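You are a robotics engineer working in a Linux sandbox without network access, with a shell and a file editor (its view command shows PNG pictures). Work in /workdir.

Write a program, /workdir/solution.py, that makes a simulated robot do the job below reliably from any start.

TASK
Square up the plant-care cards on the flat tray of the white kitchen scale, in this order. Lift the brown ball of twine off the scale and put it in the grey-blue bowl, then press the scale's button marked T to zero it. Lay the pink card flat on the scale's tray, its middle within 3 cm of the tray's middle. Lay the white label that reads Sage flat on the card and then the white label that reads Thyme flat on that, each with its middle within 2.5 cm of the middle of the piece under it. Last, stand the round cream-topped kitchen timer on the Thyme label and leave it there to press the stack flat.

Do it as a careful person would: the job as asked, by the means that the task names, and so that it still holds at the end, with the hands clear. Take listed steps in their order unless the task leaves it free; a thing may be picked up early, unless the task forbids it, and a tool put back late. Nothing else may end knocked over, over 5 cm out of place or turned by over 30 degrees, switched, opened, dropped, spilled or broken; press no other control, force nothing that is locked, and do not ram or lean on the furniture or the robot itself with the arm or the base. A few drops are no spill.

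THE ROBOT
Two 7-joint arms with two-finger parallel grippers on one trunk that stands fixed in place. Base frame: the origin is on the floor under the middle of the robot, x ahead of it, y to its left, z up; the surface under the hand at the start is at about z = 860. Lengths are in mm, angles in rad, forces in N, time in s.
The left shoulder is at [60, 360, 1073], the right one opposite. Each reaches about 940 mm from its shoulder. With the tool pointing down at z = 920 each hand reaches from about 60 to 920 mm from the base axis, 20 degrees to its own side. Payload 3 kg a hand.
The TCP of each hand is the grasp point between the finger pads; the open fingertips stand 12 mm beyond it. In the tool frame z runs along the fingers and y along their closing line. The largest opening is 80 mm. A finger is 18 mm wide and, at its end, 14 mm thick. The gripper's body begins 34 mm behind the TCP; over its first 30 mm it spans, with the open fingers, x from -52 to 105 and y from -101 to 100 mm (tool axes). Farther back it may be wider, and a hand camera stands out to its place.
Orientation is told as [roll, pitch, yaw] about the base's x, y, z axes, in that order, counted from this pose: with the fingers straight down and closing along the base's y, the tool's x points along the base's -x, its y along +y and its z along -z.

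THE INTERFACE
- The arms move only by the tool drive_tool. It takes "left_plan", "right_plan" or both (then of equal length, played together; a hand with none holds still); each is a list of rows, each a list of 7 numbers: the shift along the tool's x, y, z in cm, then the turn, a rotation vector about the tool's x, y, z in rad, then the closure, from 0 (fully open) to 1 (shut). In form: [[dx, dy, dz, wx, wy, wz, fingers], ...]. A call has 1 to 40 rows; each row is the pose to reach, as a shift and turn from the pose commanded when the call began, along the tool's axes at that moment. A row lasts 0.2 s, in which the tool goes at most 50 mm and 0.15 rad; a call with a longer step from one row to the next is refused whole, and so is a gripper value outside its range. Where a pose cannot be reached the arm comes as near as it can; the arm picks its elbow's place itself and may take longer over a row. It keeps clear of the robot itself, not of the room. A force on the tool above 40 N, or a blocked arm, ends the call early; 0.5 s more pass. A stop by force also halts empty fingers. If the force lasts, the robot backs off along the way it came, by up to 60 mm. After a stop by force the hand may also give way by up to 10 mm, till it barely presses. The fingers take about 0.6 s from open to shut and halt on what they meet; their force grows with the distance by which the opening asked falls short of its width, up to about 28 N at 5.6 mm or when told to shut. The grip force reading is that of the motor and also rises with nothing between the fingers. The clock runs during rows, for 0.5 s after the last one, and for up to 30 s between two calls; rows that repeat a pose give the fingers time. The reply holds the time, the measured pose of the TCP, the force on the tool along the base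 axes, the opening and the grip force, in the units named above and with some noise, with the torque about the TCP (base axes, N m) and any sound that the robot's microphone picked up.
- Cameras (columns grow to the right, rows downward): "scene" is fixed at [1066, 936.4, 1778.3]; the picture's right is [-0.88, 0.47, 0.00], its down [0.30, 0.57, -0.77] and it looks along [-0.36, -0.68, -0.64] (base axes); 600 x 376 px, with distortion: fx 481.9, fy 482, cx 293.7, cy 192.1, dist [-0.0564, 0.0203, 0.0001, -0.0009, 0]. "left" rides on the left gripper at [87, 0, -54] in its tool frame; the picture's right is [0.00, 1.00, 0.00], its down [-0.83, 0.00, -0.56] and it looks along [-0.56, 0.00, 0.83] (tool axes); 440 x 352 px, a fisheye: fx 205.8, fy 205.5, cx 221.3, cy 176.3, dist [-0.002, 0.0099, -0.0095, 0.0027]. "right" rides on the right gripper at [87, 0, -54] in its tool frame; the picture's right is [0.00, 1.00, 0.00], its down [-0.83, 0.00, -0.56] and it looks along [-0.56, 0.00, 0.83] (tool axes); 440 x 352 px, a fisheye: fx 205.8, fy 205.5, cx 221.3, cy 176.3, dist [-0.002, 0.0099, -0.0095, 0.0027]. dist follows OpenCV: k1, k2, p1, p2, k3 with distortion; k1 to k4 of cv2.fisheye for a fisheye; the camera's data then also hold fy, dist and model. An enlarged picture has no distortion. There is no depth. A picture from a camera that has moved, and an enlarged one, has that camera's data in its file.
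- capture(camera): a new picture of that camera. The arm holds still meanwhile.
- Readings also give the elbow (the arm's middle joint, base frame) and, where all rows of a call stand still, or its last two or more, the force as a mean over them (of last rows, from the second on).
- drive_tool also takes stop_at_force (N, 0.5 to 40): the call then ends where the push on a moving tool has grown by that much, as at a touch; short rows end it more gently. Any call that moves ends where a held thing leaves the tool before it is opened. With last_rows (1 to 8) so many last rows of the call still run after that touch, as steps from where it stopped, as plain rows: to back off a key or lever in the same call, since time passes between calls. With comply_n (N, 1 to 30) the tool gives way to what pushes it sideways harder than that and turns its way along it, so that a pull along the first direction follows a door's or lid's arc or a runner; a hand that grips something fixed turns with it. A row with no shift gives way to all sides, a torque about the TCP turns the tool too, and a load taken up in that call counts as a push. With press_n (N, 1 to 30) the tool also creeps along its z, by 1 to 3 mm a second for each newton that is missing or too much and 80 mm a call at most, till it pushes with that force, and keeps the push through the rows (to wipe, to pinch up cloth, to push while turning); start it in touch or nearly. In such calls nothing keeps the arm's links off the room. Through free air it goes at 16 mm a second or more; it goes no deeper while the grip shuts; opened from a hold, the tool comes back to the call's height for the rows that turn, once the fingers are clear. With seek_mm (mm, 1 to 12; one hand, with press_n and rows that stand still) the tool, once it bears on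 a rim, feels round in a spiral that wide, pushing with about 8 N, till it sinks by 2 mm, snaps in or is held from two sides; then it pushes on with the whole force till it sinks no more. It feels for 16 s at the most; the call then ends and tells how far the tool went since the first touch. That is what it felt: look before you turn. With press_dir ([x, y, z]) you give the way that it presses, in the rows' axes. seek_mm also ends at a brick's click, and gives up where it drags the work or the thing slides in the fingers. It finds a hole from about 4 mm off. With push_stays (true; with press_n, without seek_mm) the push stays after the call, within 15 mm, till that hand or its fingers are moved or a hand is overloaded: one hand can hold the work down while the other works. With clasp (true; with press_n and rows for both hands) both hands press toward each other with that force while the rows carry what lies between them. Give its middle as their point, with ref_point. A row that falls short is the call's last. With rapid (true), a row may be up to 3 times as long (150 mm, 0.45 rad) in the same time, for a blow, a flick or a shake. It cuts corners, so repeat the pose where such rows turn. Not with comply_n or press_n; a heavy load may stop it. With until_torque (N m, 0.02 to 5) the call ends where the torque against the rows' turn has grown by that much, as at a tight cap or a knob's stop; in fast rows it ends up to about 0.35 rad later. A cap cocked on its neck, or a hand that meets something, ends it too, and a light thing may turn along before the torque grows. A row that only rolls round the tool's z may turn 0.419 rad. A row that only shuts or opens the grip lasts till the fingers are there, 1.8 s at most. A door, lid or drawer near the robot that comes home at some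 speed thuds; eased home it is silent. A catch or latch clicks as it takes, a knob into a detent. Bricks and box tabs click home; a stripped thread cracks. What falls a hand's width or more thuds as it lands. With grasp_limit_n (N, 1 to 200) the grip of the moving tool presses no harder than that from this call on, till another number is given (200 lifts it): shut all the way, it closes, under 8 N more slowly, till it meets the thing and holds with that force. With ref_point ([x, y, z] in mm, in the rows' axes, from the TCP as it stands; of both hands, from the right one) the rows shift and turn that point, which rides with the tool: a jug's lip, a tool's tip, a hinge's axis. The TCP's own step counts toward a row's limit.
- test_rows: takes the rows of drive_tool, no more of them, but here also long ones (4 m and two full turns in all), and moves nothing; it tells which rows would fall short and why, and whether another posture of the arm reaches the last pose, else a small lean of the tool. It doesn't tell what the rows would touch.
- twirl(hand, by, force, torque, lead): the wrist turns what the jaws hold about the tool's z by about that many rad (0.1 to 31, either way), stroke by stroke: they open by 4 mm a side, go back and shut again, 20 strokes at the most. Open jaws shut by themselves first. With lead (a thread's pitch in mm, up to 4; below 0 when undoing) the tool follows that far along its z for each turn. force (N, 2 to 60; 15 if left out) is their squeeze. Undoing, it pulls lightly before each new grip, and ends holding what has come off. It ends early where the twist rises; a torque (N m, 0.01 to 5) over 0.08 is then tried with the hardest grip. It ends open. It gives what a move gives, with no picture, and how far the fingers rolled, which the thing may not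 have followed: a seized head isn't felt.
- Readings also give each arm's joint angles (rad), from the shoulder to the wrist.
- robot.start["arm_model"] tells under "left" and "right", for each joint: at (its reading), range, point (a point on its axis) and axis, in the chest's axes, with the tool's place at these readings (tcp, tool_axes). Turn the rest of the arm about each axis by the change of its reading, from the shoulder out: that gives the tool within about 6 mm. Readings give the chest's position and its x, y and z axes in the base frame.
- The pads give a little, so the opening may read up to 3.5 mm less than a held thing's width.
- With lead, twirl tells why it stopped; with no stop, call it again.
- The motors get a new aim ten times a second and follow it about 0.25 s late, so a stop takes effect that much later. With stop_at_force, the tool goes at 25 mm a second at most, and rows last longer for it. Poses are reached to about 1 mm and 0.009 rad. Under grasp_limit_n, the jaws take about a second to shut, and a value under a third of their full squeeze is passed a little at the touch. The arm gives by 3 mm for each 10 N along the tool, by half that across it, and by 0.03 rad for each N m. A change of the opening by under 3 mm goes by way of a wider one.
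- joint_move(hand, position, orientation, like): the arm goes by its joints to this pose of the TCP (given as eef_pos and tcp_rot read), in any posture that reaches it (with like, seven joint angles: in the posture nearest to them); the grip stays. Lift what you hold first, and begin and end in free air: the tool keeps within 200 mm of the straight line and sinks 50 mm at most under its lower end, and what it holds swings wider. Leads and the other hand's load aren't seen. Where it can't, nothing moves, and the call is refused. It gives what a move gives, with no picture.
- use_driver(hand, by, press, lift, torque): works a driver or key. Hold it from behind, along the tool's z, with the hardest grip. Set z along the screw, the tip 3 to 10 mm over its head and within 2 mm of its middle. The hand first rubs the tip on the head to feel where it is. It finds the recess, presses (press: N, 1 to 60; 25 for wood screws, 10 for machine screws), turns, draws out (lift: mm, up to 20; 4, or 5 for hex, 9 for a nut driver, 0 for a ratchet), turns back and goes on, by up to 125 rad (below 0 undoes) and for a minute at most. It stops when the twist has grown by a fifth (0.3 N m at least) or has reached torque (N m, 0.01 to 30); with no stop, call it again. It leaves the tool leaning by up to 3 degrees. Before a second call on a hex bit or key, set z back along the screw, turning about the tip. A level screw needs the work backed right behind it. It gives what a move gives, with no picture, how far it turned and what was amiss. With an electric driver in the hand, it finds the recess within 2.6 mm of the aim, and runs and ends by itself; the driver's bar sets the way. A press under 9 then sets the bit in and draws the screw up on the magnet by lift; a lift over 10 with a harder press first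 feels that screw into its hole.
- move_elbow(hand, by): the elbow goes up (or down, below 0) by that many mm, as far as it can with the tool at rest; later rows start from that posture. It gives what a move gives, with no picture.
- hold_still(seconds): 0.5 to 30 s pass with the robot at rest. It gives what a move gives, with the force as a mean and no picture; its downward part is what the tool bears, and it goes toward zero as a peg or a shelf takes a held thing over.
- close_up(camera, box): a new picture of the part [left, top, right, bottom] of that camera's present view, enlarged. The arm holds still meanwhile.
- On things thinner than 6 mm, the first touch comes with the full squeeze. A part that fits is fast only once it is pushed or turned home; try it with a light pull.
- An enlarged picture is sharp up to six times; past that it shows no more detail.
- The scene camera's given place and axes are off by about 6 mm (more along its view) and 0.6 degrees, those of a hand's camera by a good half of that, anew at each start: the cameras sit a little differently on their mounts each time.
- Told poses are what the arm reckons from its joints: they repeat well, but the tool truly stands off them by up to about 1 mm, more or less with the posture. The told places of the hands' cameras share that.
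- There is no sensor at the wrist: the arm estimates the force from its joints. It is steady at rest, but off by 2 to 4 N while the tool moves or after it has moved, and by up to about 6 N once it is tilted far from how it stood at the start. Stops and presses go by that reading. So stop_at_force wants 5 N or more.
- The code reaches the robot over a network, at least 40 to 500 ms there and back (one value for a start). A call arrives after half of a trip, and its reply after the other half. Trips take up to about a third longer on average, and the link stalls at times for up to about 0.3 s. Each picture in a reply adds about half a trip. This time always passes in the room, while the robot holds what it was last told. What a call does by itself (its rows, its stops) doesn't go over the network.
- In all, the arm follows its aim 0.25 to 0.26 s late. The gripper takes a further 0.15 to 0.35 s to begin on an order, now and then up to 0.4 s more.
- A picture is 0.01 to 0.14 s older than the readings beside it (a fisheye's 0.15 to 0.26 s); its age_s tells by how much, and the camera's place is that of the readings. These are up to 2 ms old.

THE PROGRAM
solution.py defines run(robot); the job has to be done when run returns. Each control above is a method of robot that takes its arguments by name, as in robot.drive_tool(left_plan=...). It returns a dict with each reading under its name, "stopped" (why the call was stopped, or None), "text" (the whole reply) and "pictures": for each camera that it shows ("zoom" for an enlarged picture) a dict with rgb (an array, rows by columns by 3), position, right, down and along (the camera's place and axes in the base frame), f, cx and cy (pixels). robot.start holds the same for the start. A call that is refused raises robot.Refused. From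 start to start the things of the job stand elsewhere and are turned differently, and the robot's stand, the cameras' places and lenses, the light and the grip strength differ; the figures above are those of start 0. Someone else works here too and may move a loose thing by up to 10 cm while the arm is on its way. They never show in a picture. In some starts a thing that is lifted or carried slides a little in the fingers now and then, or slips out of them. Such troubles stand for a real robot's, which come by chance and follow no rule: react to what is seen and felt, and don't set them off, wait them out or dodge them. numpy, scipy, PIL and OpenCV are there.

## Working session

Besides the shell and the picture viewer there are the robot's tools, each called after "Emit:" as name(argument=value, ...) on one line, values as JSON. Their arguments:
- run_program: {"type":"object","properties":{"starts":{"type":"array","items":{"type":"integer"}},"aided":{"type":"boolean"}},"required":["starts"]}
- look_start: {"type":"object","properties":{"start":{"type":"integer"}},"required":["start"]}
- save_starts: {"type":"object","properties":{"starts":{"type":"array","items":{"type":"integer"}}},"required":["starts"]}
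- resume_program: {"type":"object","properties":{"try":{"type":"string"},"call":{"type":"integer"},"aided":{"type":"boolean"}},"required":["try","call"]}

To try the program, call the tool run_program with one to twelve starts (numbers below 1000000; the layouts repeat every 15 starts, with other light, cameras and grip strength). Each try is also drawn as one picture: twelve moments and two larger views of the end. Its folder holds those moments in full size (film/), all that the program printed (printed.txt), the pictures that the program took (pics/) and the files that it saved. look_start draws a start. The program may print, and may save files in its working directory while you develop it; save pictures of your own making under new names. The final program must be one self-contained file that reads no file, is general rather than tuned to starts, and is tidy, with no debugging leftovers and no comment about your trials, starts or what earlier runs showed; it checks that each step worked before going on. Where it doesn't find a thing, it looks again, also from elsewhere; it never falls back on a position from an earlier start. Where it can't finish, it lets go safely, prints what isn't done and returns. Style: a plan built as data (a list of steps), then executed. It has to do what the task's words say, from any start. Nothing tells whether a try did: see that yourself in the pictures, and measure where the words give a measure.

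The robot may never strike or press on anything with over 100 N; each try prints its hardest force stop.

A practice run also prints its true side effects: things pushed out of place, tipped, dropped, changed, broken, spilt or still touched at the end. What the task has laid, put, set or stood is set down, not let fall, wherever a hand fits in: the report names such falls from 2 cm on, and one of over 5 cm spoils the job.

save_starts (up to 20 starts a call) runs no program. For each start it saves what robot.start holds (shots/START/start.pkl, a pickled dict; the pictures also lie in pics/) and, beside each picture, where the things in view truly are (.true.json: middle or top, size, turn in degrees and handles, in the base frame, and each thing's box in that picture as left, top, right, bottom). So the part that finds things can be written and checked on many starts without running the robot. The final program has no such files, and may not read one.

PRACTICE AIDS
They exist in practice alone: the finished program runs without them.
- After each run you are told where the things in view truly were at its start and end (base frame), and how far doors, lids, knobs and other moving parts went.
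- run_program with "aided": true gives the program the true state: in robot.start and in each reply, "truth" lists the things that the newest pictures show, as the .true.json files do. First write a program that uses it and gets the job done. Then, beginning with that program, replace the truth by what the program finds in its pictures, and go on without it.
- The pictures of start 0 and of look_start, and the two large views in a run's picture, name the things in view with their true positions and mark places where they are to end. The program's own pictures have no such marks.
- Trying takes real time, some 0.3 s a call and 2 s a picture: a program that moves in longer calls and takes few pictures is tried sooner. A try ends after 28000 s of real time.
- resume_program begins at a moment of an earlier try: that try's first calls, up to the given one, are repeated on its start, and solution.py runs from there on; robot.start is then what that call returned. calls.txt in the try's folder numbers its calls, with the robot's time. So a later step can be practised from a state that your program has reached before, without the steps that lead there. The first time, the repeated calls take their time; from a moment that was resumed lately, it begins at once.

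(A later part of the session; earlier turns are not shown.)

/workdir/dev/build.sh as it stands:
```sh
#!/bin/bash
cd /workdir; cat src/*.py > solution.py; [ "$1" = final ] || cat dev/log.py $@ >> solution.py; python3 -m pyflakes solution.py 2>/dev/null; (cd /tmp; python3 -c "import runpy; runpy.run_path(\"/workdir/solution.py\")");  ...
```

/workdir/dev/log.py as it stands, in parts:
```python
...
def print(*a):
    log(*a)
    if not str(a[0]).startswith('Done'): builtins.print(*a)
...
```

```bash
cd /workdir && cp solution.py dev/final_v5.py
cat dev/log.py; ls runs/035_start136/film | tail -4; ls runs/035_start136/pics | tail -6
python3 - <<'E'
from PIL import Image, ImageDraw
import glob
M=Image.new('RGB',(4*330,3*330))
for k,s in enumerate(range(136,148)):
    f=sorted(glob.glob(f'/workdir/runs/035_start{s}/pics/*zoom*.png'))[-1]
    im=Image.open(f).convert('RGB'); im.thumbnail((330,330))
    M.paste(im,((k%4)*330,(k//4)*330)); ImageDraw.Draw(M).text(((k%4)*330+4,(k//4)*330+4),str(s),fill=(255,0,0))
M.save('/workdir/dev/ends035.png')
E
```

```text
# dev only
np.set_printoptions(precision=1,suppress=True,linewidth=220)
import time as _t, builtins
_f=open('log.txt','w')
def log(*a): builtins.print(*a,file=_f,flush=True)
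def print(*a):
    log(*a)
    if not str(a[0]).startswith('Done'): builtins.print(*a)
def _wrap(cls,name,show):
    f=getattr(cls,name)
    def g(self,*a,**k):
        t=_t.process_time()
        try: r=f(self,*a,**k)
        except Exception as e:
            log('   !',name,repr(e)[:200]); raise
        s=show(self,r,a,k)
        if s: log('   ',name,s,f'cpu {_t.process_time()-t:.1f}')
        return r
    setattr(cls,name,g)
_P=lambda p: p and f'({p.xy[0]:.1f},{p.xy[1]:.1f}) yaw {np.degrees(p.yaw):.1f} base {p.base:.0f} s {p.score:.2f}'
_wrap(Scene,'inspect',lambda s,r,a,k:f"{a[0]} lead {_P(a[1])} -> {_P(r[0])} t {s.arms[THINGS[a[0]].hand].reply['t']}")
_wrap(Scene,'table_edge',lambda s,r,a,k:_P(r))
_wrap(Scene,'survey',lambda s,r,a,k:str([(m.mount*[1,1,1,1e3,1e3,1e3]) for m in s.arms.values()]))
_wrap(Job,'stroke',lambda s,r,a,k:f"{a} F {s.arms['right'].reading('wrist_force')}")
_wrap(Job,'label_way',lambda s,r,a,k:str([p for p,_ in r]).replace('array',''))
_wrap(Job,'label_grip',lambda s,r,a,k:str(r))
_wrap(Arm,'grip',lambda s,r,a,k:f"{a[0]} gap {s.reading('finger_gap')} f {s.reading('finger_force')} at {s.position} t {s.reply['t']}")
_wrap(Arm,'touch',lambda s,r,a,k:f"exp {a[0]:.1f} at {s.position} gap {s.reading('finger_gap')} t {s.reply['t']}")
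_wrap(Arm,'swing',lambda s,r,a,k:f"{s.position} {np.round(s.reading('joint angles'),2).tolist()}")
_drive=Arm.drive
def drive(self,poses,**k):
    try: return _drive(self,poses,**k)
    finally:
        r=self.reply; err=np.linalg.norm(self.position-poses[-1][0]); ang=np.linalg.norm(Rotation.from_matrix(self.axes.T@poses[-1][1]).as_rotvec())
        heard=[l for l in r['text'].split('\n') if 'heard' in l]
        if (r['stopped'] and 'as much as was asked' not in r['stopped']) or (r['stopped'] and k.get('stop_at_force',0)>8) or (not r['stopped'] and (err>3 or ang>.02)) or heard:
            log('    drive',self.hand,'t',r['t'],self.position,'goal',poses[-1][0],f'ang {ang:.3f}','gap',self.reading('finger_gap'),'F',self.reading('wrist_force'),(r['stopped'] or '')[:150],heard)
Arm.drive=drive
_refine=refine
def refine(view,shape,pose):
    r=_refine(view,shape,pose)
    if __import__('sys')._getframe(1).f_code.co_name=='confirm': log('    confirm',_P(pose),'->',_P(r))
    return r
_run=run
def run(robot):
    t=_t.time()
    try: _run(robot)
    finally: log('real',round(_t.time()-t),'cpu',round(_t.process_time()))
08_235s.png
09_299s.png
10_372s.png
11_443s.png
222_right.json
222_right.png
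235_right.json
235_right.png
236_zoom.json
236_zoom.png
```

View /workdir/dev/ends035.png

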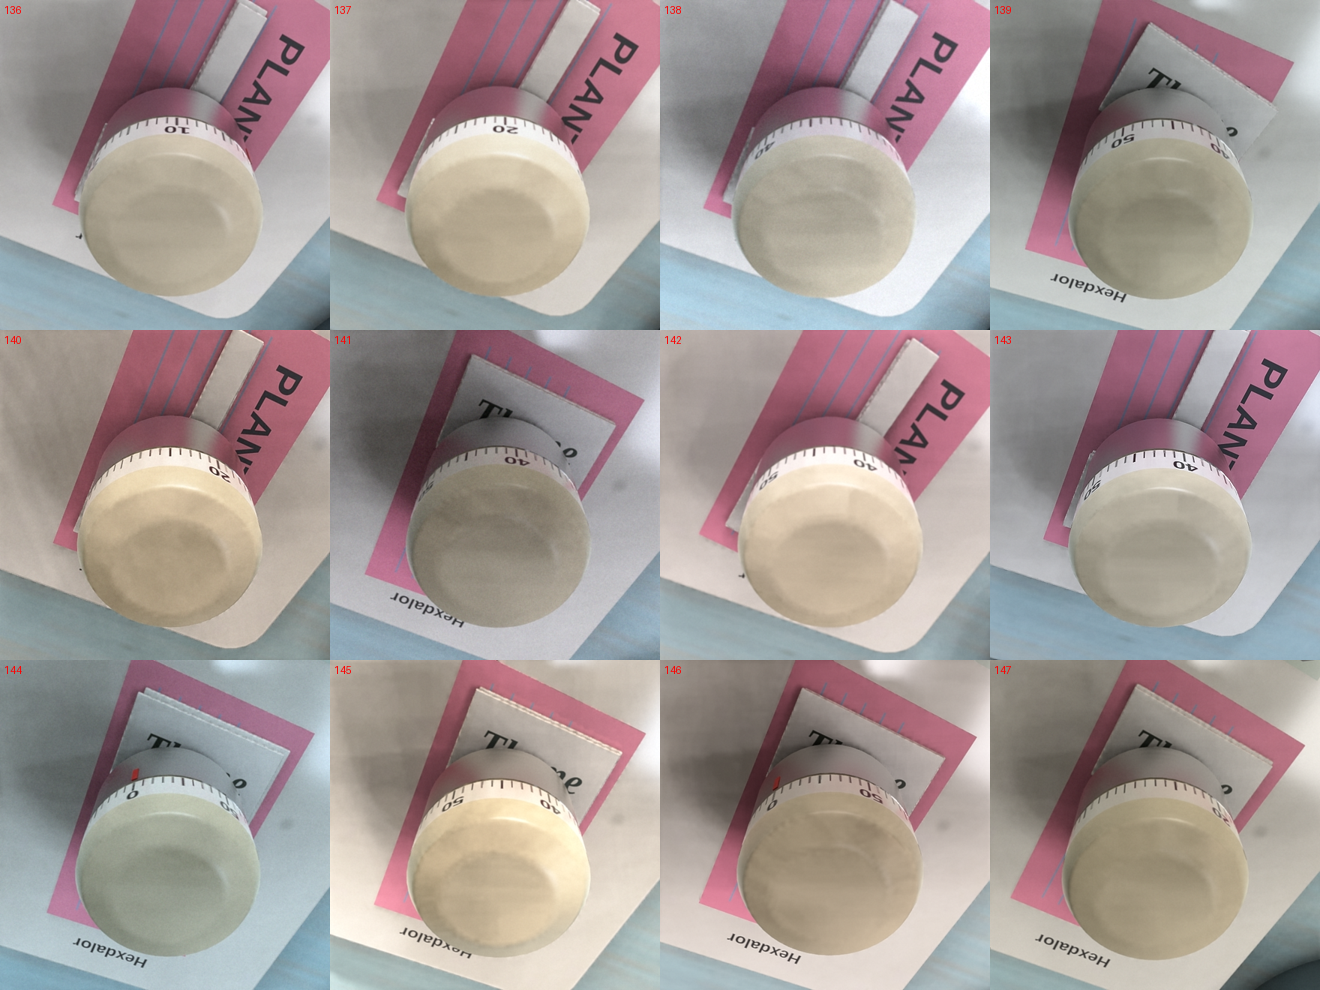

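```bash
cd /workdir && dev/build.sh
```

```text
1324 solution.py
```

Emit:
run_program(starts=[144,145], aided=true)

```text
start 144: the program ran to its end; ended at 423 s after 192 calls; force stops 0; side effects: none; picture: runs/036_start144/film.png
truly, at the start (base frame, mm): ball of twine middle [660.0, -110.0, 913.0], turned -90.0 degrees; soaking bowl middle [727.0, 144.0, 890.0], turned -103.0 degrees; kitchen scale tare button middle [554.0, -165.0, 879.0], slid to -0.0 (shut 0.0, open 2.0); index card middle [584.0, -248.0, 861.0], turned 0.0 degrees; kitchen scale pan top [658.0, -110.0, 878.0], turned -90.0 degrees; sage plant label middle [545.0, 61.0, 861.0], turned 0.0 degrees; thyme plant label middle [596.0, 347.0, 861.0], turned 0.0 degrees; kitchen timer middle [741.0, -372.0, 877.0], turned -46.0 degrees; kitchen scale middle [640.0, -110.0, 869.0], turned -90.0 degrees; dial middle [741.0, -372.0, 908.0], turned to 0.0 degrees (shut 0.0, open 355.0)
truly, at the end (base frame, mm): ball of twine middle [717.0, 148.0, 899.0], turned -70.0 degrees; soaking bowl middle [727.0, 144.0, 890.0], turned -103.0 degrees; kitchen scale tare button middle [554.0, -165.0, 879.0], slid to -0.0 (shut 0.0, open 2.0); index card middle [657.0, -111.0, 879.0], turned 1.0 degrees; kitchen scale pan top [658.0, -110.0, 878.0], turned -90.0 degrees; sage plant label middle [656.0, -110.0, 880.0], turned 91.0 degrees; thyme plant label middle [657.0, -112.0, 882.0], turned 91.0 degrees; kitchen timer middle [648.0, -114.0, 900.0], turned -46.0 degrees; dial middle [648.0, -114.0, 931.0], turned to 0.0 degrees (shut 0.0, open 355.0); kitchen scale middle [640.0, -110.0, 869.0], turned -90.0 degrees; mini pumpkin middle [861.0, -410.0, 893.0],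 turned -166.0 degrees
truly, parts that move: kitchen scale tare button slides from 0 (shut) to 2 (open) mm: -0 at the start, -0 to 1.4 on the way, -0 at the end; dial turns from 0 (shut) to 355 (open) degrees: 0 at the start, 0 to 0 on the way, 0 at the end; wire vine sprig turns from 0 (shut) to 80 (open) degrees: 0 at the start, 0 to 0 on the way, 0 at the end; wire vine sprig turns from 0 (shut) to 80 (open) degrees: 0 at the start, 0 to 0 on the way, 0 at the end; wire vine sprig turns from 0 (shut) to 80 (open) degrees: 0 at the start, 0 to 0 on the way, 0 at the end; wire vine sprig turns from 0 (shut) to 80 (open) degrees: 0 at the start, 0 to 0 on the way, 0 at the end; wire vine sprig turns from 0 (shut) to 80 (open) degrees: 0 at the start, 0 to 0 on the way, 0 at the end; wire vine sprig turns from 0 (shut) to 80 (open) degrees: 0 at the start, 0 to 0 on the way, 0 at the end

start 145: the program ran to its end; ended at 450 s after 205 calls; force stops 0; side effects: none; picture: runs/036_start145/film.png
truly, at the start (base frame, mm): ball of twine middle [710.0, -60.0, 913.0], turned -90.0 degrees; soaking bowl middle [779.0, 245.0, 890.0], turned -39.0 degrees; kitchen scale tare button middle [604.0, -115.0, 879.0], slid to -0.0 (shut 0.0, open 2.0); index card middle [653.0, -319.0, 861.0], turned 0.0 degrees; kitchen scale pan top [708.0, -60.0, 878.0], turned -90.0 degrees; sage plant label middle [622.0, 97.0, 861.0], turned 0.0 degrees; thyme plant label middle [619.0, 372.0, 861.0], turned 0.0 degrees; kitchen timer middle [806.0, -238.0, 877.0], turned 22.0 degrees; kitchen scale middle [690.0, -60.0, 869.0], turned -90.0 degrees; dial middle [806.0, -238.0, 908.0], turned to 0.0 degrees (shut 0.0, open 355.0)
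truly, at the end (base frame, mm): ball of twine middle [771.0, 247.0, 899.0], turned -66.0 degrees; soaking bowl middle [779.0, 245.0, 890.0], turned -39.0 degrees; kitchen scale tare button middle [604.0, -115.0, 879.0], slid to -0.0 (shut 0.0, open 2.0); index card middle [706.0, -60.0, 879.0], turned -1.0 degrees; kitchen scale pan top [708.0, -60.0, 878.0], turned -90.0 degrees; sage plant label middle [706.0, -59.0, 880.0], turned 89.0 degrees; thyme plant label middle [706.0, -59.0, 882.0], turned 89.0 degrees; kitchen timer middle [696.0, -61.0, 900.0], turned 22.0 degrees; dial middle [696.0, -61.0, 931.0], turned to 0.1 degrees (shut 0.0, open 355.0); kitchen scale middle [690.0, -60.0, 869.0], turned -90.0 degrees
truly, parts that move: kitchen scale tare button slides from 0 (shut) to 2 (open) mm: -0 at the start, -0 to 1.4 on the way, -0 at the end; dial turns from 0 (shut) to 355 (open) degrees: 0 at the start, 0 to 0.1 on the way, 0.1 at the end; wire vine sprig turns from 0 (shut) to 80 (open) degrees: 0 at the start, 0 to 0 on the way, 0 at the end; wire vine sprig turns from 0 (shut) to 80 (open) degrees: 0 at the start, 0 to 0 on the way, 0 at the end; wire vine sprig turns from 0 (shut) to 80 (open) degrees: 0 at the start, 0 to 0 on the way, 0 at the end; wire vine sprig turns from 0 (shut) to 80 (open) degrees: 0 at the start, 0 to 0 on the way, 0 at the end; wire vine sprig turns from 0 (shut) to 80 (open) degrees: 0 at the start, 0 to 0 on the way, 0 at the end; wire vine sprig turns from 0 (shut) to 80 (open) degrees: 0 at the start, 0 to 0 on the way, 0 at the end
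```

```bash
cd /workdir && cp dev/final_v5.py solution.py && md5sum solution.py; for d in $(ls -d runs/036_start14[45]); do echo == $d; grep -n "drive\|stroke\|Done\|While" $d/log.txt | cut -c1-260; done
```

```text
1b8456b35be9e702fae82851a098545b  solution.py
== runs/036_start144
4:Done: look over the table
13:Done: put the ball of twine in the bowl
16:    drive right t 136.8 [ 553.4 -164.3  891.5] goal [ 553.5 -164.3  887.3] ang 0.001 gap 0.0 F [0.  0.3 1.9] stopped in row 16 (right hand): the force on the tool changed by as much as was asked; the commanded pose now lies on the row's line, as far along a
17:Done: press T to zero the scale
23:    stroke (array([ 622. , -247.1]), array([ 576.5, -247.1]), 860.0, 0, 0.0) F [ 0.9  0.1 -0.6] cpu 0.0
30:    drive right t 231.1 [ 657.8 -110.3  893.4] goal [ 676.7 -110.9  896.9] ang 0.002 gap 29.9 F [ 2.  -1.3  4.4] stopped in row 32 (right hand): the force on the tool changed by as much as was asked; the commanded pose now lies on the row's line, as far alo
31:    stroke (array([ 553.3, -103.4]), array([ 673.1, -110.7]), 878.0, np.float64(-0.06133599624127761), 0.3) F [ 0.3 -0.8 -0.5] cpu 0.0
34:    stroke (array([ 598.8, -106.2]), array([ 622.2, -107.6]), 878.0, np.float64(-0.061228195417260385), 0.3) F [ 1.5 -0.9 -1.6] cpu 0.0
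38:Done: lay the card on the tray
47:Done: lay the Sage label on the card
55:Done: lay the Thyme label on the Sage label
56:    drive left t 378.9 [ 497.5  400.6 1076.9] goal [ 500.  400. 1080.] ang 0.006 gap 22.3 F [ 0.8 -0.4 -2.4]  []
62:Done: stand the timer on the Thyme label
== runs/036_start145
4:Done: look over the table
13:Done: put the ball of twine in the bowl
16:    drive right t 137.6 [ 603.9 -113.7  891.6] goal [ 603.7 -113.7  887.3] ang 0.000 gap 0.0 F [0.  1.  3.4] stopped in row 15 (right hand): the force on the tool changed by as much as was asked; the commanded pose now lies on the row's line, as far along a
17:Done: press T to zero the scale
24:    stroke (array([ 691.2, -317.1]), array([ 626.2, -317.1]), 860.0, 0, 0.0) F [ 0.   1.4 -1.5] cpu 0.0
31:    drive right t 234.0 [639.7 -54.3 893.9] goal [717.  -59.3 897.1] ang 0.007 gap 29.7 F [ 1.4 -0.3  5.8] stopped in row 16 (right hand): the force on the tool changed by as much as was asked; the commanded pose now lies on the row's line, as far along as 
32:    stroke (array([593.6, -50.7]), array([713.3, -59. ]), 878.0, np.float64(-0.06934753963367446), 0.3) F [-0.6  1.4  0.6] cpu 0.0
36:    stroke (array([598.8, -51.1]), array([683.8, -57. ]), 878.0, np.float64(-0.06902056798324174), 0.3) F [0.3 2.5 1. ] cpu 0.0
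39:    stroke (array([756. , -61.2]), array([744.3, -60.6]), 878.0, np.float64(3.0883115073384966), 0.3) F [0.1 0.7 1.6] cpu 0.0
43:Done: lay the card on the tray
51:Done: lay the Sage label on the card
60:Done: lay the Thyme label on the Sage label
66:Done: stand the timer on the Thyme label
```

```bash
cd /workdir && for s in 143 144 145; do echo == $s; awk 'NR>=55 && NR<=80 {printf "%s:%s:%s  ", $1,$2,substr($4,1,3)}' runs/035_start$s/calls.txt; echo; done; echo; for s in 144 145; do echo == 036 $s; awk 'NR>=55 && NR<=80 {printf "%s:%s:%s  ", $1,$2,substr($4,1,3)}' runs/036_start$s/calls.txt; echo; done
grep -h "drive right.*gap 0.0.*" runs/03[0-6]*/log.txt runs/02[0-9]*/log.txt 2>/dev/null | grep -i "click\|887" | awk '{print $0}' | cut -c1-130 | head -40
```

```text
== 143
55:113.2:clo  56:115.0:dri  57:115.1:cap  58:115.3:clo  59:118.5:dri  60:122.1:dri  61:122.3:cap  62:122.5:clo  63:126.2:dri  64:126.4:cap  65:127.5:dri  66:131.3:dri  67:132.9:dri  68:135.2:dri  69:135.3:cap  70:135.5:clo  71:150.8:dri  72:150.9:cap  73:151.1:clo  74:155.6:dri  75:155.7:cap  76:155.9:clo  77:158.0:dri  78:158.2:cap  79:158.3:clo  80:163.2:dri  
== 144
55:124.7:dri  56:125.0:cap  57:125.4:clo  58:129.0:dri  59:132.4:dri  60:132.8:cap  61:133.2:clo  62:137.2:dri  63:137.5:cap  64:138.9:dri  65:142.9:dri  66:144.7:dri  67:147.1:dri  68:147.5:cap  69:147.9:clo  70:162.7:dri  71:163.1:cap  72:163.5:clo  73:168.6:dri  74:168.9:cap  75:169.3:clo  76:172.1:dri  77:172.4:cap  78:172.9:clo  79:175.9:dri  80:177.1:dri  
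== 145
55:104.3:cap  56:104.7:clo  57:106.7:dri  58:107.8:dri  59:109.0:dri  60:109.3:cap  61:113.0:dri  62:115.2:dri  63:124.0:dri  64:127.5:dri  65:127.8:cap  66:131.4:dri  67:137.6:dri  68:139.6:dri  69:141.6:dri  70:143.4:dri  71:143.6:cap  72:144.0:clo  73:146.0:dri  74:146.2:cap  75:146.6:clo  76:150.2:dri  77:154.0:dri  78:154.2:cap  79:154.6:clo  80:158.6:dri  

== 036 144
55:118.7:dri  56:119.0:cap  57:119.5:clo  58:123.1:dri  59:126.5:dri  60:126.8:cap  61:127.2:clo  62:131.1:dri  63:131.4:cap  64:132.8:dri  65:136.8:dri  66:138.6:dri  67:141.0:dri  68:141.3:cap  69:141.7:clo  70:153.9:dri  71:154.3:cap  72:154.7:clo  73:159.1:dri  74:159.4:cap  75:159.9:clo  76:162.7:dri  77:163.0:cap  78:163.5:clo  79:166.6:dri  80:168.4:dri  
== 036 145
55:117.3:cap  56:117.7:clo  57:119.7:dri  58:119.9:cap  59:120.5:clo  60:124.0:dri  61:127.8:dri  62:128.1:cap  63:128.5:clo  64:132.1:dri  65:132.3:cap  66:133.7:dri  67:137.6:dri  68:139.4:dri  69:141.7:dri  70:142.0:cap  71:142.4:clo  72:155.0:dri  73:155.3:cap  74:155.7:clo  75:160.6:dri  76:160.9:cap  77:161.3:clo  78:163.8:dri  79:164.0:cap  80:164.4:clo  
    drive right t 136.8 [ 553.4 -164.3  891.5] goal [ 553.5 -164.3  887.3] ang 0.001 gap 0.0 F [0.  0.3 1.9] stopped in row 16 (ri
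    drive right t 137.6 [ 603.9 -113.7  891.6] goal [ 603.7 -113.7  887.3] ang 0.000 gap 0.0 F [0.  1.  3.4] stopped in row 15 (ri
    drive right t 131.0 [ 603.7 -113.7  891. ] goal [ 603.4 -113.9  887.3] ang 0.002 gap 0.0 F [1.7 0.2 2.8] stopped in row 16 (ri
    drive right t 127.3 [604.  -65.3 890.7] goal [603.3 -65.1 887.3] ang 0.001 gap 0.0 F [2.9 0.8 1.9] stopped in row 16 (right ha
    drive right t 118.7 [603.2 -63.4 891.4] goal [603.2 -63.3 887.3] ang 0.002 gap 0.0 F [ 0.  -1.1  2.9] stopped in row 16 (right
    drive right t 119.0 [ 604.3 -116.4  890.9] goal [ 603.9 -116.5  887.3] ang 0.000 gap 0.0 F [-1.2 -0.7  2. ] stopped in row 16 
    drive right t 124.3 [ 605.2 -165.5  890.7] goal [ 604.7 -165.8  887.3] ang 0.002 gap 0.0 F [-1.4  0.4  7. ]  ['heard: click']
    drive right t 115.1 [ 553.5 -114.6  891.4] goal [ 553.7 -114.7  887.3] ang 0.000 gap 0.0 F [ 0.7 -1.1  1.8] stopped in row 16 
    drive right t 118.3 [ 554.4 -114.7  891.3] goal [ 553.9 -114.8  887.3] ang 0.000 gap 0.0 F [ 0.  -1.2  1.3] stopped in row 15 
    drive right t 115.0 [ 605.1 -115.3  891.5] goal [ 605.3 -115.7  887.3] ang 0.002 gap 0.0 F [0.7 2.2 1.1] stopped in row 16 (ri
    drive right t 134.6 [ 653.6 -115.7  891.2] goal [ 653.7 -116.1  887.3] ang 0.000 gap 0.0 F [-0.8  0.4  3.1] stopped in row 16 
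    drive right t 133.9 [ 553.  -164.8  891.6] goal [ 552.9 -164.5  887.3] ang 0.000 gap 0.0 F [-0.8 -0.1  2.7] stopped in row 15 
    drive right t 118.8 [653.  -64.8 891. ] goal [653.  -64.7 887.3] ang 0.002 gap 0.0 F [-0.3  1.9  4. ] stopped in row 15 (right
    drive right t 140.4 [ 602.4 -164.6  891.4] goal [ 602.1 -165.2  887.3] ang 0.000 gap 0.0 F [1.5 1.5 2.9] stopped in row 15 (ri
    drive right t 471.6 [651.3 -65.8 891.2] goal [651.3 -65.8 887.3] ang 0.000 gap 0.0 F [-1.2  1.2  4.3] stopped in row 15 (right
```

```bash
cd /workdir && cat > solution.py <<'E'
def run(robot):
    s = robot.start
    print(s["t"], s["stopped"], s["right_eef_pos"], s["right_wrist_force"], [l for l in s["text"].split("\n") if "heard" in l])
E
```

```text
(no output)
```

Emit:
resume_program(try="035_start144", call=65, aided=true)

```text
start 144: the program ran to its end; ended at 143 s after 0 calls; force stops 0; side effects: scale tare is still touched; picture: runs/037_start144/film.png
truly, at the start (base frame, mm): ball of twine middle [660.0, -110.0, 913.0], turned -90.0 degrees; soaking bowl middle [727.0, 144.0, 890.0], turned -103.0 degrees; kitchen scale tare button middle [554.0, -165.0, 879.0], slid to -0.0 (shut 0.0, open 2.0); index card middle [584.0, -248.0, 861.0], turned 0.0 degrees; kitchen scale pan top [658.0, -110.0, 878.0], turned -90.0 degrees; sage plant label middle [545.0, 61.0, 861.0], turned 0.0 degrees; thyme plant label middle [596.0, 347.0, 861.0], turned 0.0 degrees; kitchen timer middle [741.0, -372.0, 877.0], turned -46.0 degrees; kitchen scale middle [640.0, -110.0, 869.0], turned -90.0 degrees; dial middle [741.0, -372.0, 908.0], turned to 0.0 degrees (shut 0.0, open 355.0)
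truly, at the end (base frame, mm): ball of twine middle [717.0, 148.0, 899.0], turned -70.0 degrees; soaking bowl middle [727.0, 144.0, 890.0], turned -103.0 degrees; kitchen scale tare button middle [554.0, -165.0, 877.0], slid to 2.0 (shut 0.0, open 2.0); index card middle [584.0, -248.0, 861.0], turned 0.0 degrees; kitchen scale pan top [658.0, -110.0, 878.0], turned -90.0 degrees; sage plant label middle [545.0, 61.0, 861.0], turned 0.0 degrees; thyme plant label middle [596.0, 347.0, 861.0], turned 0.0 degrees; kitchen timer middle [741.0, -372.0, 877.0], turned -46.0 degrees; kitchen scale middle [640.0, -110.0, 869.0], turned -90.0 degrees; dial middle [741.0, -372.0, 908.0], turned to 0.0 degrees (shut 0.0, open 355.0); mini pumpkin middle [910.0, -240.0, 893.0], turned -27.0 degrees; mini pumpkin middle [861.0, -410.0, 893.0], turned -166.0 degrees
truly, parts that move: kitchen scale tare button slides from 0 (shut) to 2 (open) mm: -0 at the start, -0 to 2 on the way, 2 at the end; dial turns from 0 (shut) to 355 (open) degrees: 0 at the start, 0 to 0 on the way, 0 at the end; wire vine sprig turns from 0 (shut) to 80 (open) degrees: 0 at the start, 0 to 0 on the way, 0 at the end; wire vine sprig turns from 0 (shut) to 80 (open) degrees: 0 at the start, 0 to 0 on the way, 0 at the end; wire vine sprig turns from 0 (shut) to 80 (open) degrees: 0 at the start, 0 to 0 on the way, 0 at the end; wire vine sprig turns from 0 (shut) to 80 (open) degrees: 0 at the start, 0 to 0 on the way, 0 at the end; wire vine sprig turns from 0 (shut) to 80 (open) degrees: 0 at the start, 0 to 0 on the way, 0 at the end; wire vine sprig turns from 0 (shut) to 80 (open) degrees: 0 at the start, 0 to 0 on the way, 0 at the end
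142.9 None [553.8, -164.4, 890.9] [-3.3, -2.2, 8.1] ['heard: click']
```

```bash
cd /workdir && cp dev/final_v5.py solution.py; awk 'NR>=81 && NR<=125 {printf "%s:%s:%s  ", $1,$2,substr($4,1,3)}' runs/035_start144/calls.txt; echo;echo;  awk 'NR>=81 && NR<=145 {printf "%s:%s:%s  ", $1,$2,substr($4,1,3)}' runs/035_start145/calls.txt
```

```text
81:179.1:dri  82:181.8:dri  83:186.4:dri  84:187.8:dri  85:190.0:dri  86:190.3:cap  87:190.9:clo  88:193.3:dri  89:196.8:joi  90:198.4:dri  91:199.6:dri  92:200.8:dri  93:204.1:dri  94:205.3:dri  95:206.5:dri  96:208.7:dri  97:214.3:dri  98:215.9:dri  99:217.9:dri  100:220.3:dri  101:221.9:dri  102:225.2:joi  103:227.6:dri  104:227.9:cap  105:228.4:clo  106:231.9:dri  107:233.2:dri  108:234.4:dri  109:236.2:dri  110:239.1:dri  111:247.4:dri  112:248.8:dri  113:251.4:dri  114:251.7:cap  115:252.2:clo  116:254.3:dri  117:254.6:cap  118:255.1:clo  119:257.7:dri  120:258.0:cap  121:258.5:clo  122:276.7:dri  123:279.1:dri  124:279.4:cap  125:279.8:clo  

81:158.9:cap  82:160.2:dri  83:164.0:dri  84:165.8:dri  85:168.2:dri  86:168.5:cap  87:168.9:clo  88:183.5:dri  89:183.8:cap  90:184.2:clo  91:189.6:dri  92:189.8:cap  93:190.2:clo  94:192.8:dri  95:193.0:cap  96:193.4:clo  97:196.0:dri  98:196.2:cap  99:196.6:clo  100:199.6:dri  101:200.7:dri  102:202.7:dri  103:205.4:dri  104:210.6:dri  105:212.0:dri  106:214.0:dri  107:214.2:cap  108:214.6:clo  109:217.2:dri  110:218.9:dri  111:221.6:dri  112:224.4:dri  113:225.8:dri  114:227.9:dri  115:228.2:cap  116:228.6:clo  117:230.9:dri  118:234.7:joi  119:236.3:dri  120:237.5:dri  121:240.7:dri  122:241.8:dri  123:243.1:dri  124:245.4:dri  125:254.0:dri  126:255.6:dri  127:257.6:dri  128:260.0:dri  129:261.6:dri  130:264.9:joi  131:267.2:dri  132:267.5:cap  133:267.9:clo  134:271.4:dri  135:272.6:dri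  136:274.4:dri  137:277.1:dri  138:285.5:dri  139:286.8:dri  140:289.6:dri  141:289.9:cap  142:290.3:clo  143:292.4:dri  144:292.7:cap  145:293.1:clo  
```

```bash
cd /workdir && cat > solution.py <<'E'
def run(robot):
    s = robot.start
    print(s["t"], s["stopped"], s["right_eef_pos"], s["right_wrist_force"], [l for l in s["text"].split("\n") if "heard" in l])
E
```

```text
(no output)
```

Emit:
resume_program(try="035_start144", call=111, aided=true)

```text
start 144: the program ran to its end; ended at 248 s after 0 calls; force stops 1, the hardest at 40 N; side effects: none; picture: runs/038_start144/film.png
truly, at the start (base frame, mm): ball of twine middle [660.0, -110.0, 913.0], turned -90.0 degrees; soaking bowl middle [727.0, 144.0, 890.0], turned -103.0 degrees; kitchen scale tare button middle [554.0, -165.0, 879.0], slid to -0.0 (shut 0.0, open 2.0); index card middle [584.0, -248.0, 861.0], turned 0.0 degrees; kitchen scale pan top [658.0, -110.0, 878.0], turned -90.0 degrees; sage plant label middle [545.0, 61.0, 861.0], turned 0.0 degrees; thyme plant label middle [596.0, 347.0, 861.0], turned 0.0 degrees; kitchen timer middle [741.0, -372.0, 877.0], turned -46.0 degrees; kitchen scale middle [640.0, -110.0, 869.0], turned -90.0 degrees; dial middle [741.0, -372.0, 908.0], turned to 0.0 degrees (shut 0.0, open 355.0)
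truly, at the end (base frame, mm): ball of twine middle [717.0, 148.0, 899.0], turned -70.0 degrees; soaking bowl middle [727.0, 144.0, 890.0], turned -103.0 degrees; kitchen scale tare button middle [554.0, -165.0, 879.0], slid to -0.0 (shut 0.0, open 2.0); index card middle [653.0, -111.0, 879.0], turned 1.0 degrees; kitchen scale pan top [658.0, -110.0, 878.0], turned -90.0 degrees; sage plant label middle [545.0, 61.0, 861.0], turned 0.0 degrees; thyme plant label middle [596.0, 347.0, 861.0], turned 0.0 degrees; kitchen timer middle [741.0, -372.0, 877.0], turned -46.0 degrees; kitchen scale middle [640.0, -110.0, 869.0], turned -90.0 degrees; dial middle [741.0, -372.0, 908.0], turned to 0.0 degrees (shut 0.0, open 355.0); mini pumpkin middle [910.0, -240.0, 893.0], turned -27.0 degrees; mini pumpkin middle [861.0, -410.0, 893.0], turned -166.0 degrees; mini pumpkin middle [980.0, -359.0, 892.0], turned -125.0 degrees; moss clump middle [1090.0, -241.0, 870.0]
truly, parts that move: kitchen scale tare button slides from 0 (shut) to 2 (open) mm: -0 at the start, -0 to 2 on the way, -0 at the end; dial turns from 0 (shut) to 355 (open) degrees: 0 at the start, 0 to 0 on the way, 0 at the end
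247.4 None [667.0, -111.1, 895.9] [1.0, -1.7, -0.8] []
```

Emit:
resume_program(try="035_start145", call=138, aided=true)

```text
start 145: the program ran to its end; ended at 286 s after 0 calls; force stops 1, the hardest at 40 N; side effects: none; picture: runs/039_start145/film.png
truly, at the start (base frame, mm): ball of twine middle [710.0, -60.0, 913.0], turned -90.0 degrees; soaking bowl middle [779.0, 245.0, 890.0], turned -39.0 degrees; kitchen scale tare button middle [604.0, -115.0, 879.0], slid to -0.0 (shut 0.0, open 2.0); index card middle [653.0, -319.0, 861.0], turned 0.0 degrees; kitchen scale pan top [708.0, -60.0, 878.0], turned -90.0 degrees; sage plant label middle [622.0, 97.0, 861.0], turned 0.0 degrees; thyme plant label middle [619.0, 372.0, 861.0], turned 0.0 degrees; kitchen timer middle [806.0, -238.0, 877.0], turned 22.0 degrees; kitchen scale middle [690.0, -60.0, 869.0], turned -90.0 degrees; dial middle [806.0, -238.0, 908.0], turned to 0.0 degrees (shut 0.0, open 355.0)
truly, at the end (base frame, mm): ball of twine middle [771.0, 247.0, 899.0], turned -106.0 degrees; soaking bowl middle [779.0, 245.0, 890.0], turned -39.0 degrees; kitchen scale tare button middle [604.0, -115.0, 879.0], slid to -0.0 (shut 0.0, open 2.0); index card middle [705.0, -61.0, 879.0], turned 1.0 degrees; kitchen scale pan top [708.0, -60.0, 878.0], turned -90.0 degrees; sage plant label middle [622.0, 97.0, 861.0], turned 0.0 degrees; thyme plant label middle [619.0, 372.0, 861.0], turned 0.0 degrees; kitchen timer middle [806.0, -238.0, 877.0], turned 22.0 degrees; kitchen scale middle [690.0, -60.0, 869.0], turned -90.0 degrees; dial middle [806.0, -238.0, 908.0], turned to 0.0 degrees (shut 0.0, open 355.0); mini pumpkin middle [960.0, -190.0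, 893.0], turned -27.0 degrees; mini pumpkin middle [911.0, -360.0, 893.0], turned -166.0 degrees; mini pumpkin middle [1030.0, -309.0, 892.0], turned -125.0 degrees; moss clump middle [1140.0, -191.0, 870.0]
truly, parts that move: kitchen scale tare button slides from 0 (shut) to 2 (open) mm: -0 at the start, -0 to 2 on the way, -0 at the end; dial turns from 0 (shut) to 355 (open) degrees: 0 at the start, 0 to 0 on the way, 0 at the end; wire vine sprig turns from 0 (shut) to 80 (open) degrees: 0 at the start, 0 to 0 on the way, 0 at the end; wire vine sprig turns from 0 (shut) to 80 (open) degrees: 0 at the start, 0 to 0 on the way, 0 at the end; wire vine sprig turns from 0 (shut) to 80 (open) degrees: 0 at the start, 0 to 0 on the way, 0 at the end; wire vine sprig turns from 0 (shut) to 80 (open) degrees: 0 at the start, 0 to 0 on the way, 0 at the end; wire vine sprig turns from 0 (shut) to 80 (open) degrees: 0 at the start, 0 to 0 on the way, 0 at the end; wire vine sprig turns from 0 (shut) to 80 (open) degrees: 0 at the start, 0 to 0 on the way, 0 at the end
285.5 None [724.6, -60.5, 896.9] [-1.2, 2.4, -1.4] []
```

```bash
cd /workdir && cp dev/final_v5.py solution.py; md5sum solution.py
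```

```text
1b8456b35be9e702fae82851a098545b  solution.py
```

```bash
cd /workdir && md5sum solution.py dev/final_v5.py
cat > solution.py <<'E'
def run(robot):
    s = robot.start
    print(s["t"], s["stopped"], s["right_eef_pos"], s["right_wrist_force"], [l for l in s["text"].split("\n") if "heard" in l])
E
```

```text
1b8456b35be9e702fae82851a098545b  solution.py
1b8456b35be9e702fae82851a098545b  dev/final_v5.py
```

Emit:
resume_program(try="035_start144", call=83, aided=true)

```text
start 144: the program ran to its end; ended at 187 s after 0 calls; force stops 1, the hardest at 40 N; side effects: none; picture: runs/040_start144/film.png
truly, at the start (base frame, mm): ball of twine middle [660.0, -110.0, 913.0], turned -90.0 degrees; soaking bowl middle [727.0, 144.0, 890.0], turned -103.0 degrees; kitchen scale tare button middle [554.0, -165.0, 879.0], slid to -0.0 (shut 0.0, open 2.0); index card middle [584.0, -248.0, 861.0], turned 0.0 degrees; kitchen scale pan top [658.0, -110.0, 878.0], turned -90.0 degrees; sage plant label middle [545.0, 61.0, 861.0], turned 0.0 degrees; thyme plant label middle [596.0, 347.0, 861.0], turned 0.0 degrees; kitchen timer middle [741.0, -372.0, 877.0], turned -46.0 degrees; kitchen scale middle [640.0, -110.0, 869.0], turned -90.0 degrees; dial middle [741.0, -372.0, 908.0], turned to 0.0 degrees (shut 0.0, open 355.0)
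truly, at the end (base frame, mm): ball of twine middle [717.0, 148.0, 899.0], turned -70.0 degrees; soaking bowl middle [727.0, 144.0, 890.0], turned -103.0 degrees; kitchen scale tare button middle [554.0, -165.0, 879.0], slid to -0.0 (shut 0.0, open 2.0); index card middle [551.0, -248.0, 861.0], turned -1.0 degrees; kitchen scale pan top [658.0, -110.0, 878.0], turned -90.0 degrees; sage plant label middle [545.0, 61.0, 861.0], turned 0.0 degrees; thyme plant label middle [596.0, 347.0, 861.0], turned 0.0 degrees; kitchen timer middle [741.0, -372.0, 877.0], turned -46.0 degrees; kitchen scale middle [640.0, -110.0, 869.0], turned -90.0 degrees; dial middle [741.0, -372.0, 908.0], turned to 0.0 degrees (shut 0.0, open 355.0); mini pumpkin middle [861.0, -410.0, 893.0], turned -166.0 degrees; mini pumpkin middle [910.0, -240.0, 893.0], turned -27.0 degrees; mini pumpkin middle [980.0, -359.0, 892.0], turned -125.0 degrees
truly, parts that move: kitchen scale tare button slides from 0 (shut) to 2 (open) mm: -0 at the start, -0 to 2 on the way, -0 at the end; dial turns from 0 (shut) to 355 (open) degrees: 0 at the start, 0 to 0 on the way, 0 at the end
186.4 stopped in row 19 (right hand): the force on the tool passed its limit at 40 N (the readings are from after the stop); the commanded pose is now the measured one [577.8, -247.2, 873.5] [0.0, -1.1, 1.9] []
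```

Emit:
resume_program(try="035_start145", call=104, aided=true)

```text
start 145: the program ran to its end; ended at 211 s after 0 calls; force stops 1, the hardest at 40 N; side effects: none; picture: runs/041_start145/film.png
truly, at the start (base frame, mm): ball of twine middle [710.0, -60.0, 913.0], turned -90.0 degrees; soaking bowl middle [779.0, 245.0, 890.0], turned -39.0 degrees; kitchen scale tare button middle [604.0, -115.0, 879.0], slid to -0.0 (shut 0.0, open 2.0); index card middle [653.0, -319.0, 861.0], turned 0.0 degrees; kitchen scale pan top [708.0, -60.0, 878.0], turned -90.0 degrees; sage plant label middle [622.0, 97.0, 861.0], turned 0.0 degrees; thyme plant label middle [619.0, 372.0, 861.0], turned 0.0 degrees; kitchen timer middle [806.0, -238.0, 877.0], turned 22.0 degrees; kitchen scale middle [690.0, -60.0, 869.0], turned -90.0 degrees; dial middle [806.0, -238.0, 908.0], turned to 0.0 degrees (shut 0.0, open 355.0)
truly, at the end (base frame, mm): ball of twine middle [771.0, 247.0, 899.0], turned -106.0 degrees; soaking bowl middle [779.0, 245.0, 890.0], turned -39.0 degrees; kitchen scale tare button middle [604.0, -115.0, 879.0], slid to -0.0 (shut 0.0, open 2.0); index card middle [611.0, -319.0, 861.0], turned 0.0 degrees; kitchen scale pan top [708.0, -60.0, 878.0], turned -90.0 degrees; sage plant label middle [622.0, 97.0, 861.0], turned 0.0 degrees; thyme plant label middle [619.0, 372.0, 861.0], turned 0.0 degrees; kitchen timer middle [806.0, -238.0, 877.0], turned 22.0 degrees; dial middle [806.0, -238.0, 908.0], turned to 0.0 degrees (shut 0.0, open 355.0); kitchen scale middle [690.0, -60.0, 869.0], turned -90.0 degrees; mini pumpkin middle [911.0, -360.0, 893.0], turned -166.0 degrees; mini pumpkin middle [960.0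, -190.0, 893.0], turned -27.0 degrees; mini pumpkin middle [1030.0, -309.0, 892.0], turned -125.0 degrees
truly, parts that move: kitchen scale tare button slides from 0 (shut) to 2 (open) mm: -0 at the start, -0 to 2 on the way, -0 at the end; dial turns from 0 (shut) to 355 (open) degrees: 0 at the start, 0 to 0 on the way, 0 at the end; wire vine sprig turns from 0 (shut) to 80 (open) degrees: 0 at the start, 0 to 0 on the way, 0 at the end; wire vine sprig turns from 0 (shut) to 80 (open) degrees: 0 at the start, 0 to 0 on the way, 0 at the end; wire vine sprig turns from 0 (shut) to 80 (open) degrees: 0 at the start, 0 to 0 on the way, 0 at the end; wire vine sprig turns from 0 (shut) to 80 (open) degrees: 0 at the start, 0 to 0 on the way, 0 at the end; wire vine sprig turns from 0 (shut) to 80 (open) degrees: 0 at the start, 0 to 0 on the way, 0 at the end; wire vine sprig turns from 0 (shut) to 80 (open) degrees: 0 at the start, 0 to 0 on the way, 0 at the end
210.6 stopped in row 23 (right hand): the force on the tool passed its limit at 40 N (the readings are from after the stop); the commanded pose is now the measured one [635.1, -317.9, 873.7] [-0.6, 1.5, 2.8] []
```

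```bash
cd /workdir && cp dev/final_v5.py solution.py; md5sum solution.py
```

```text
1b8456b35be9e702fae82851a098545b  solution.py
```

```bash
cd /workdir && cmp solution.py runs/035_start147/solution.py && echo "identical to the validated file"; grep -n -i -E "truth|open\(|pickle|imwrite|dev only|debug|TODO|trial|start [0-9]|run [0-9]" solution.py; grep -n "print(" solution.py; tail -45 solution.py
```

```text
identical to the validated file
1257:            print(f"While trying to {step.words}: {trouble}")
1267:            print("Done:", left_over.pop(0).words)
1269:        print("Giving up:", reason)
1274:        print("Not done:", "; ".join(step.words for step in left_over))
    action: Callable
    check: Callable
    things: tuple = ()


PLAN = [
    Step("look over the table", Job.take_stock, Job.has_stock),
    Step("put the ball of twine in the bowl", Job.ball_to_bowl, Job.ball_in_bowl),
    Step("press T to zero the scale", Job.press_tare, Job.is_zeroed),
    Step("lay the card on the tray", Job.card_to_tray, Job.card_on_tray),
    Step("lay the Sage label on the card", Job.lay_label, Job.label_on, ("Sage", "card")),
    Step("lay the Thyme label on the Sage label", Job.lay_label, Job.label_on, ("Thyme", "Sage")),
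    Step("stand the timer on the Thyme label", Job.stand_timer, Job.timer_stands),
]
ATTEMPTS = 8


def carry_out(job, step):
    """Acts until the step's check holds; each check is also a fresh look for the action."""
    for attempt in range(ATTEMPTS + 1):
        job.attempt = attempt
        try:
            if step.check(job, *step.things):
                return True
            if attempt < ATTEMPTS:
                step.action(job, *step.things)
        except (Trouble, job.robot.Refused) as trouble:
            print(f"While trying to {step.words}: {trouble}")
            job.let_go()
    return False


def run(robot):
    job = Job(robot)
    left_over = list(PLAN)
    try:
        while left_over and carry_out(job, left_over[0]):
            print("Done:", left_over.pop(0).words)
    except Exception as reason:  # Whatever went wrong, the hands must still let go.
        print("Giving up:", reason)
    with suppress(Trouble, robot.Refused):
        job.let_go()
        job.stand_clear()
    if left_over:
        print("Not done:", "; ".join(step.words for step in left_over))
```

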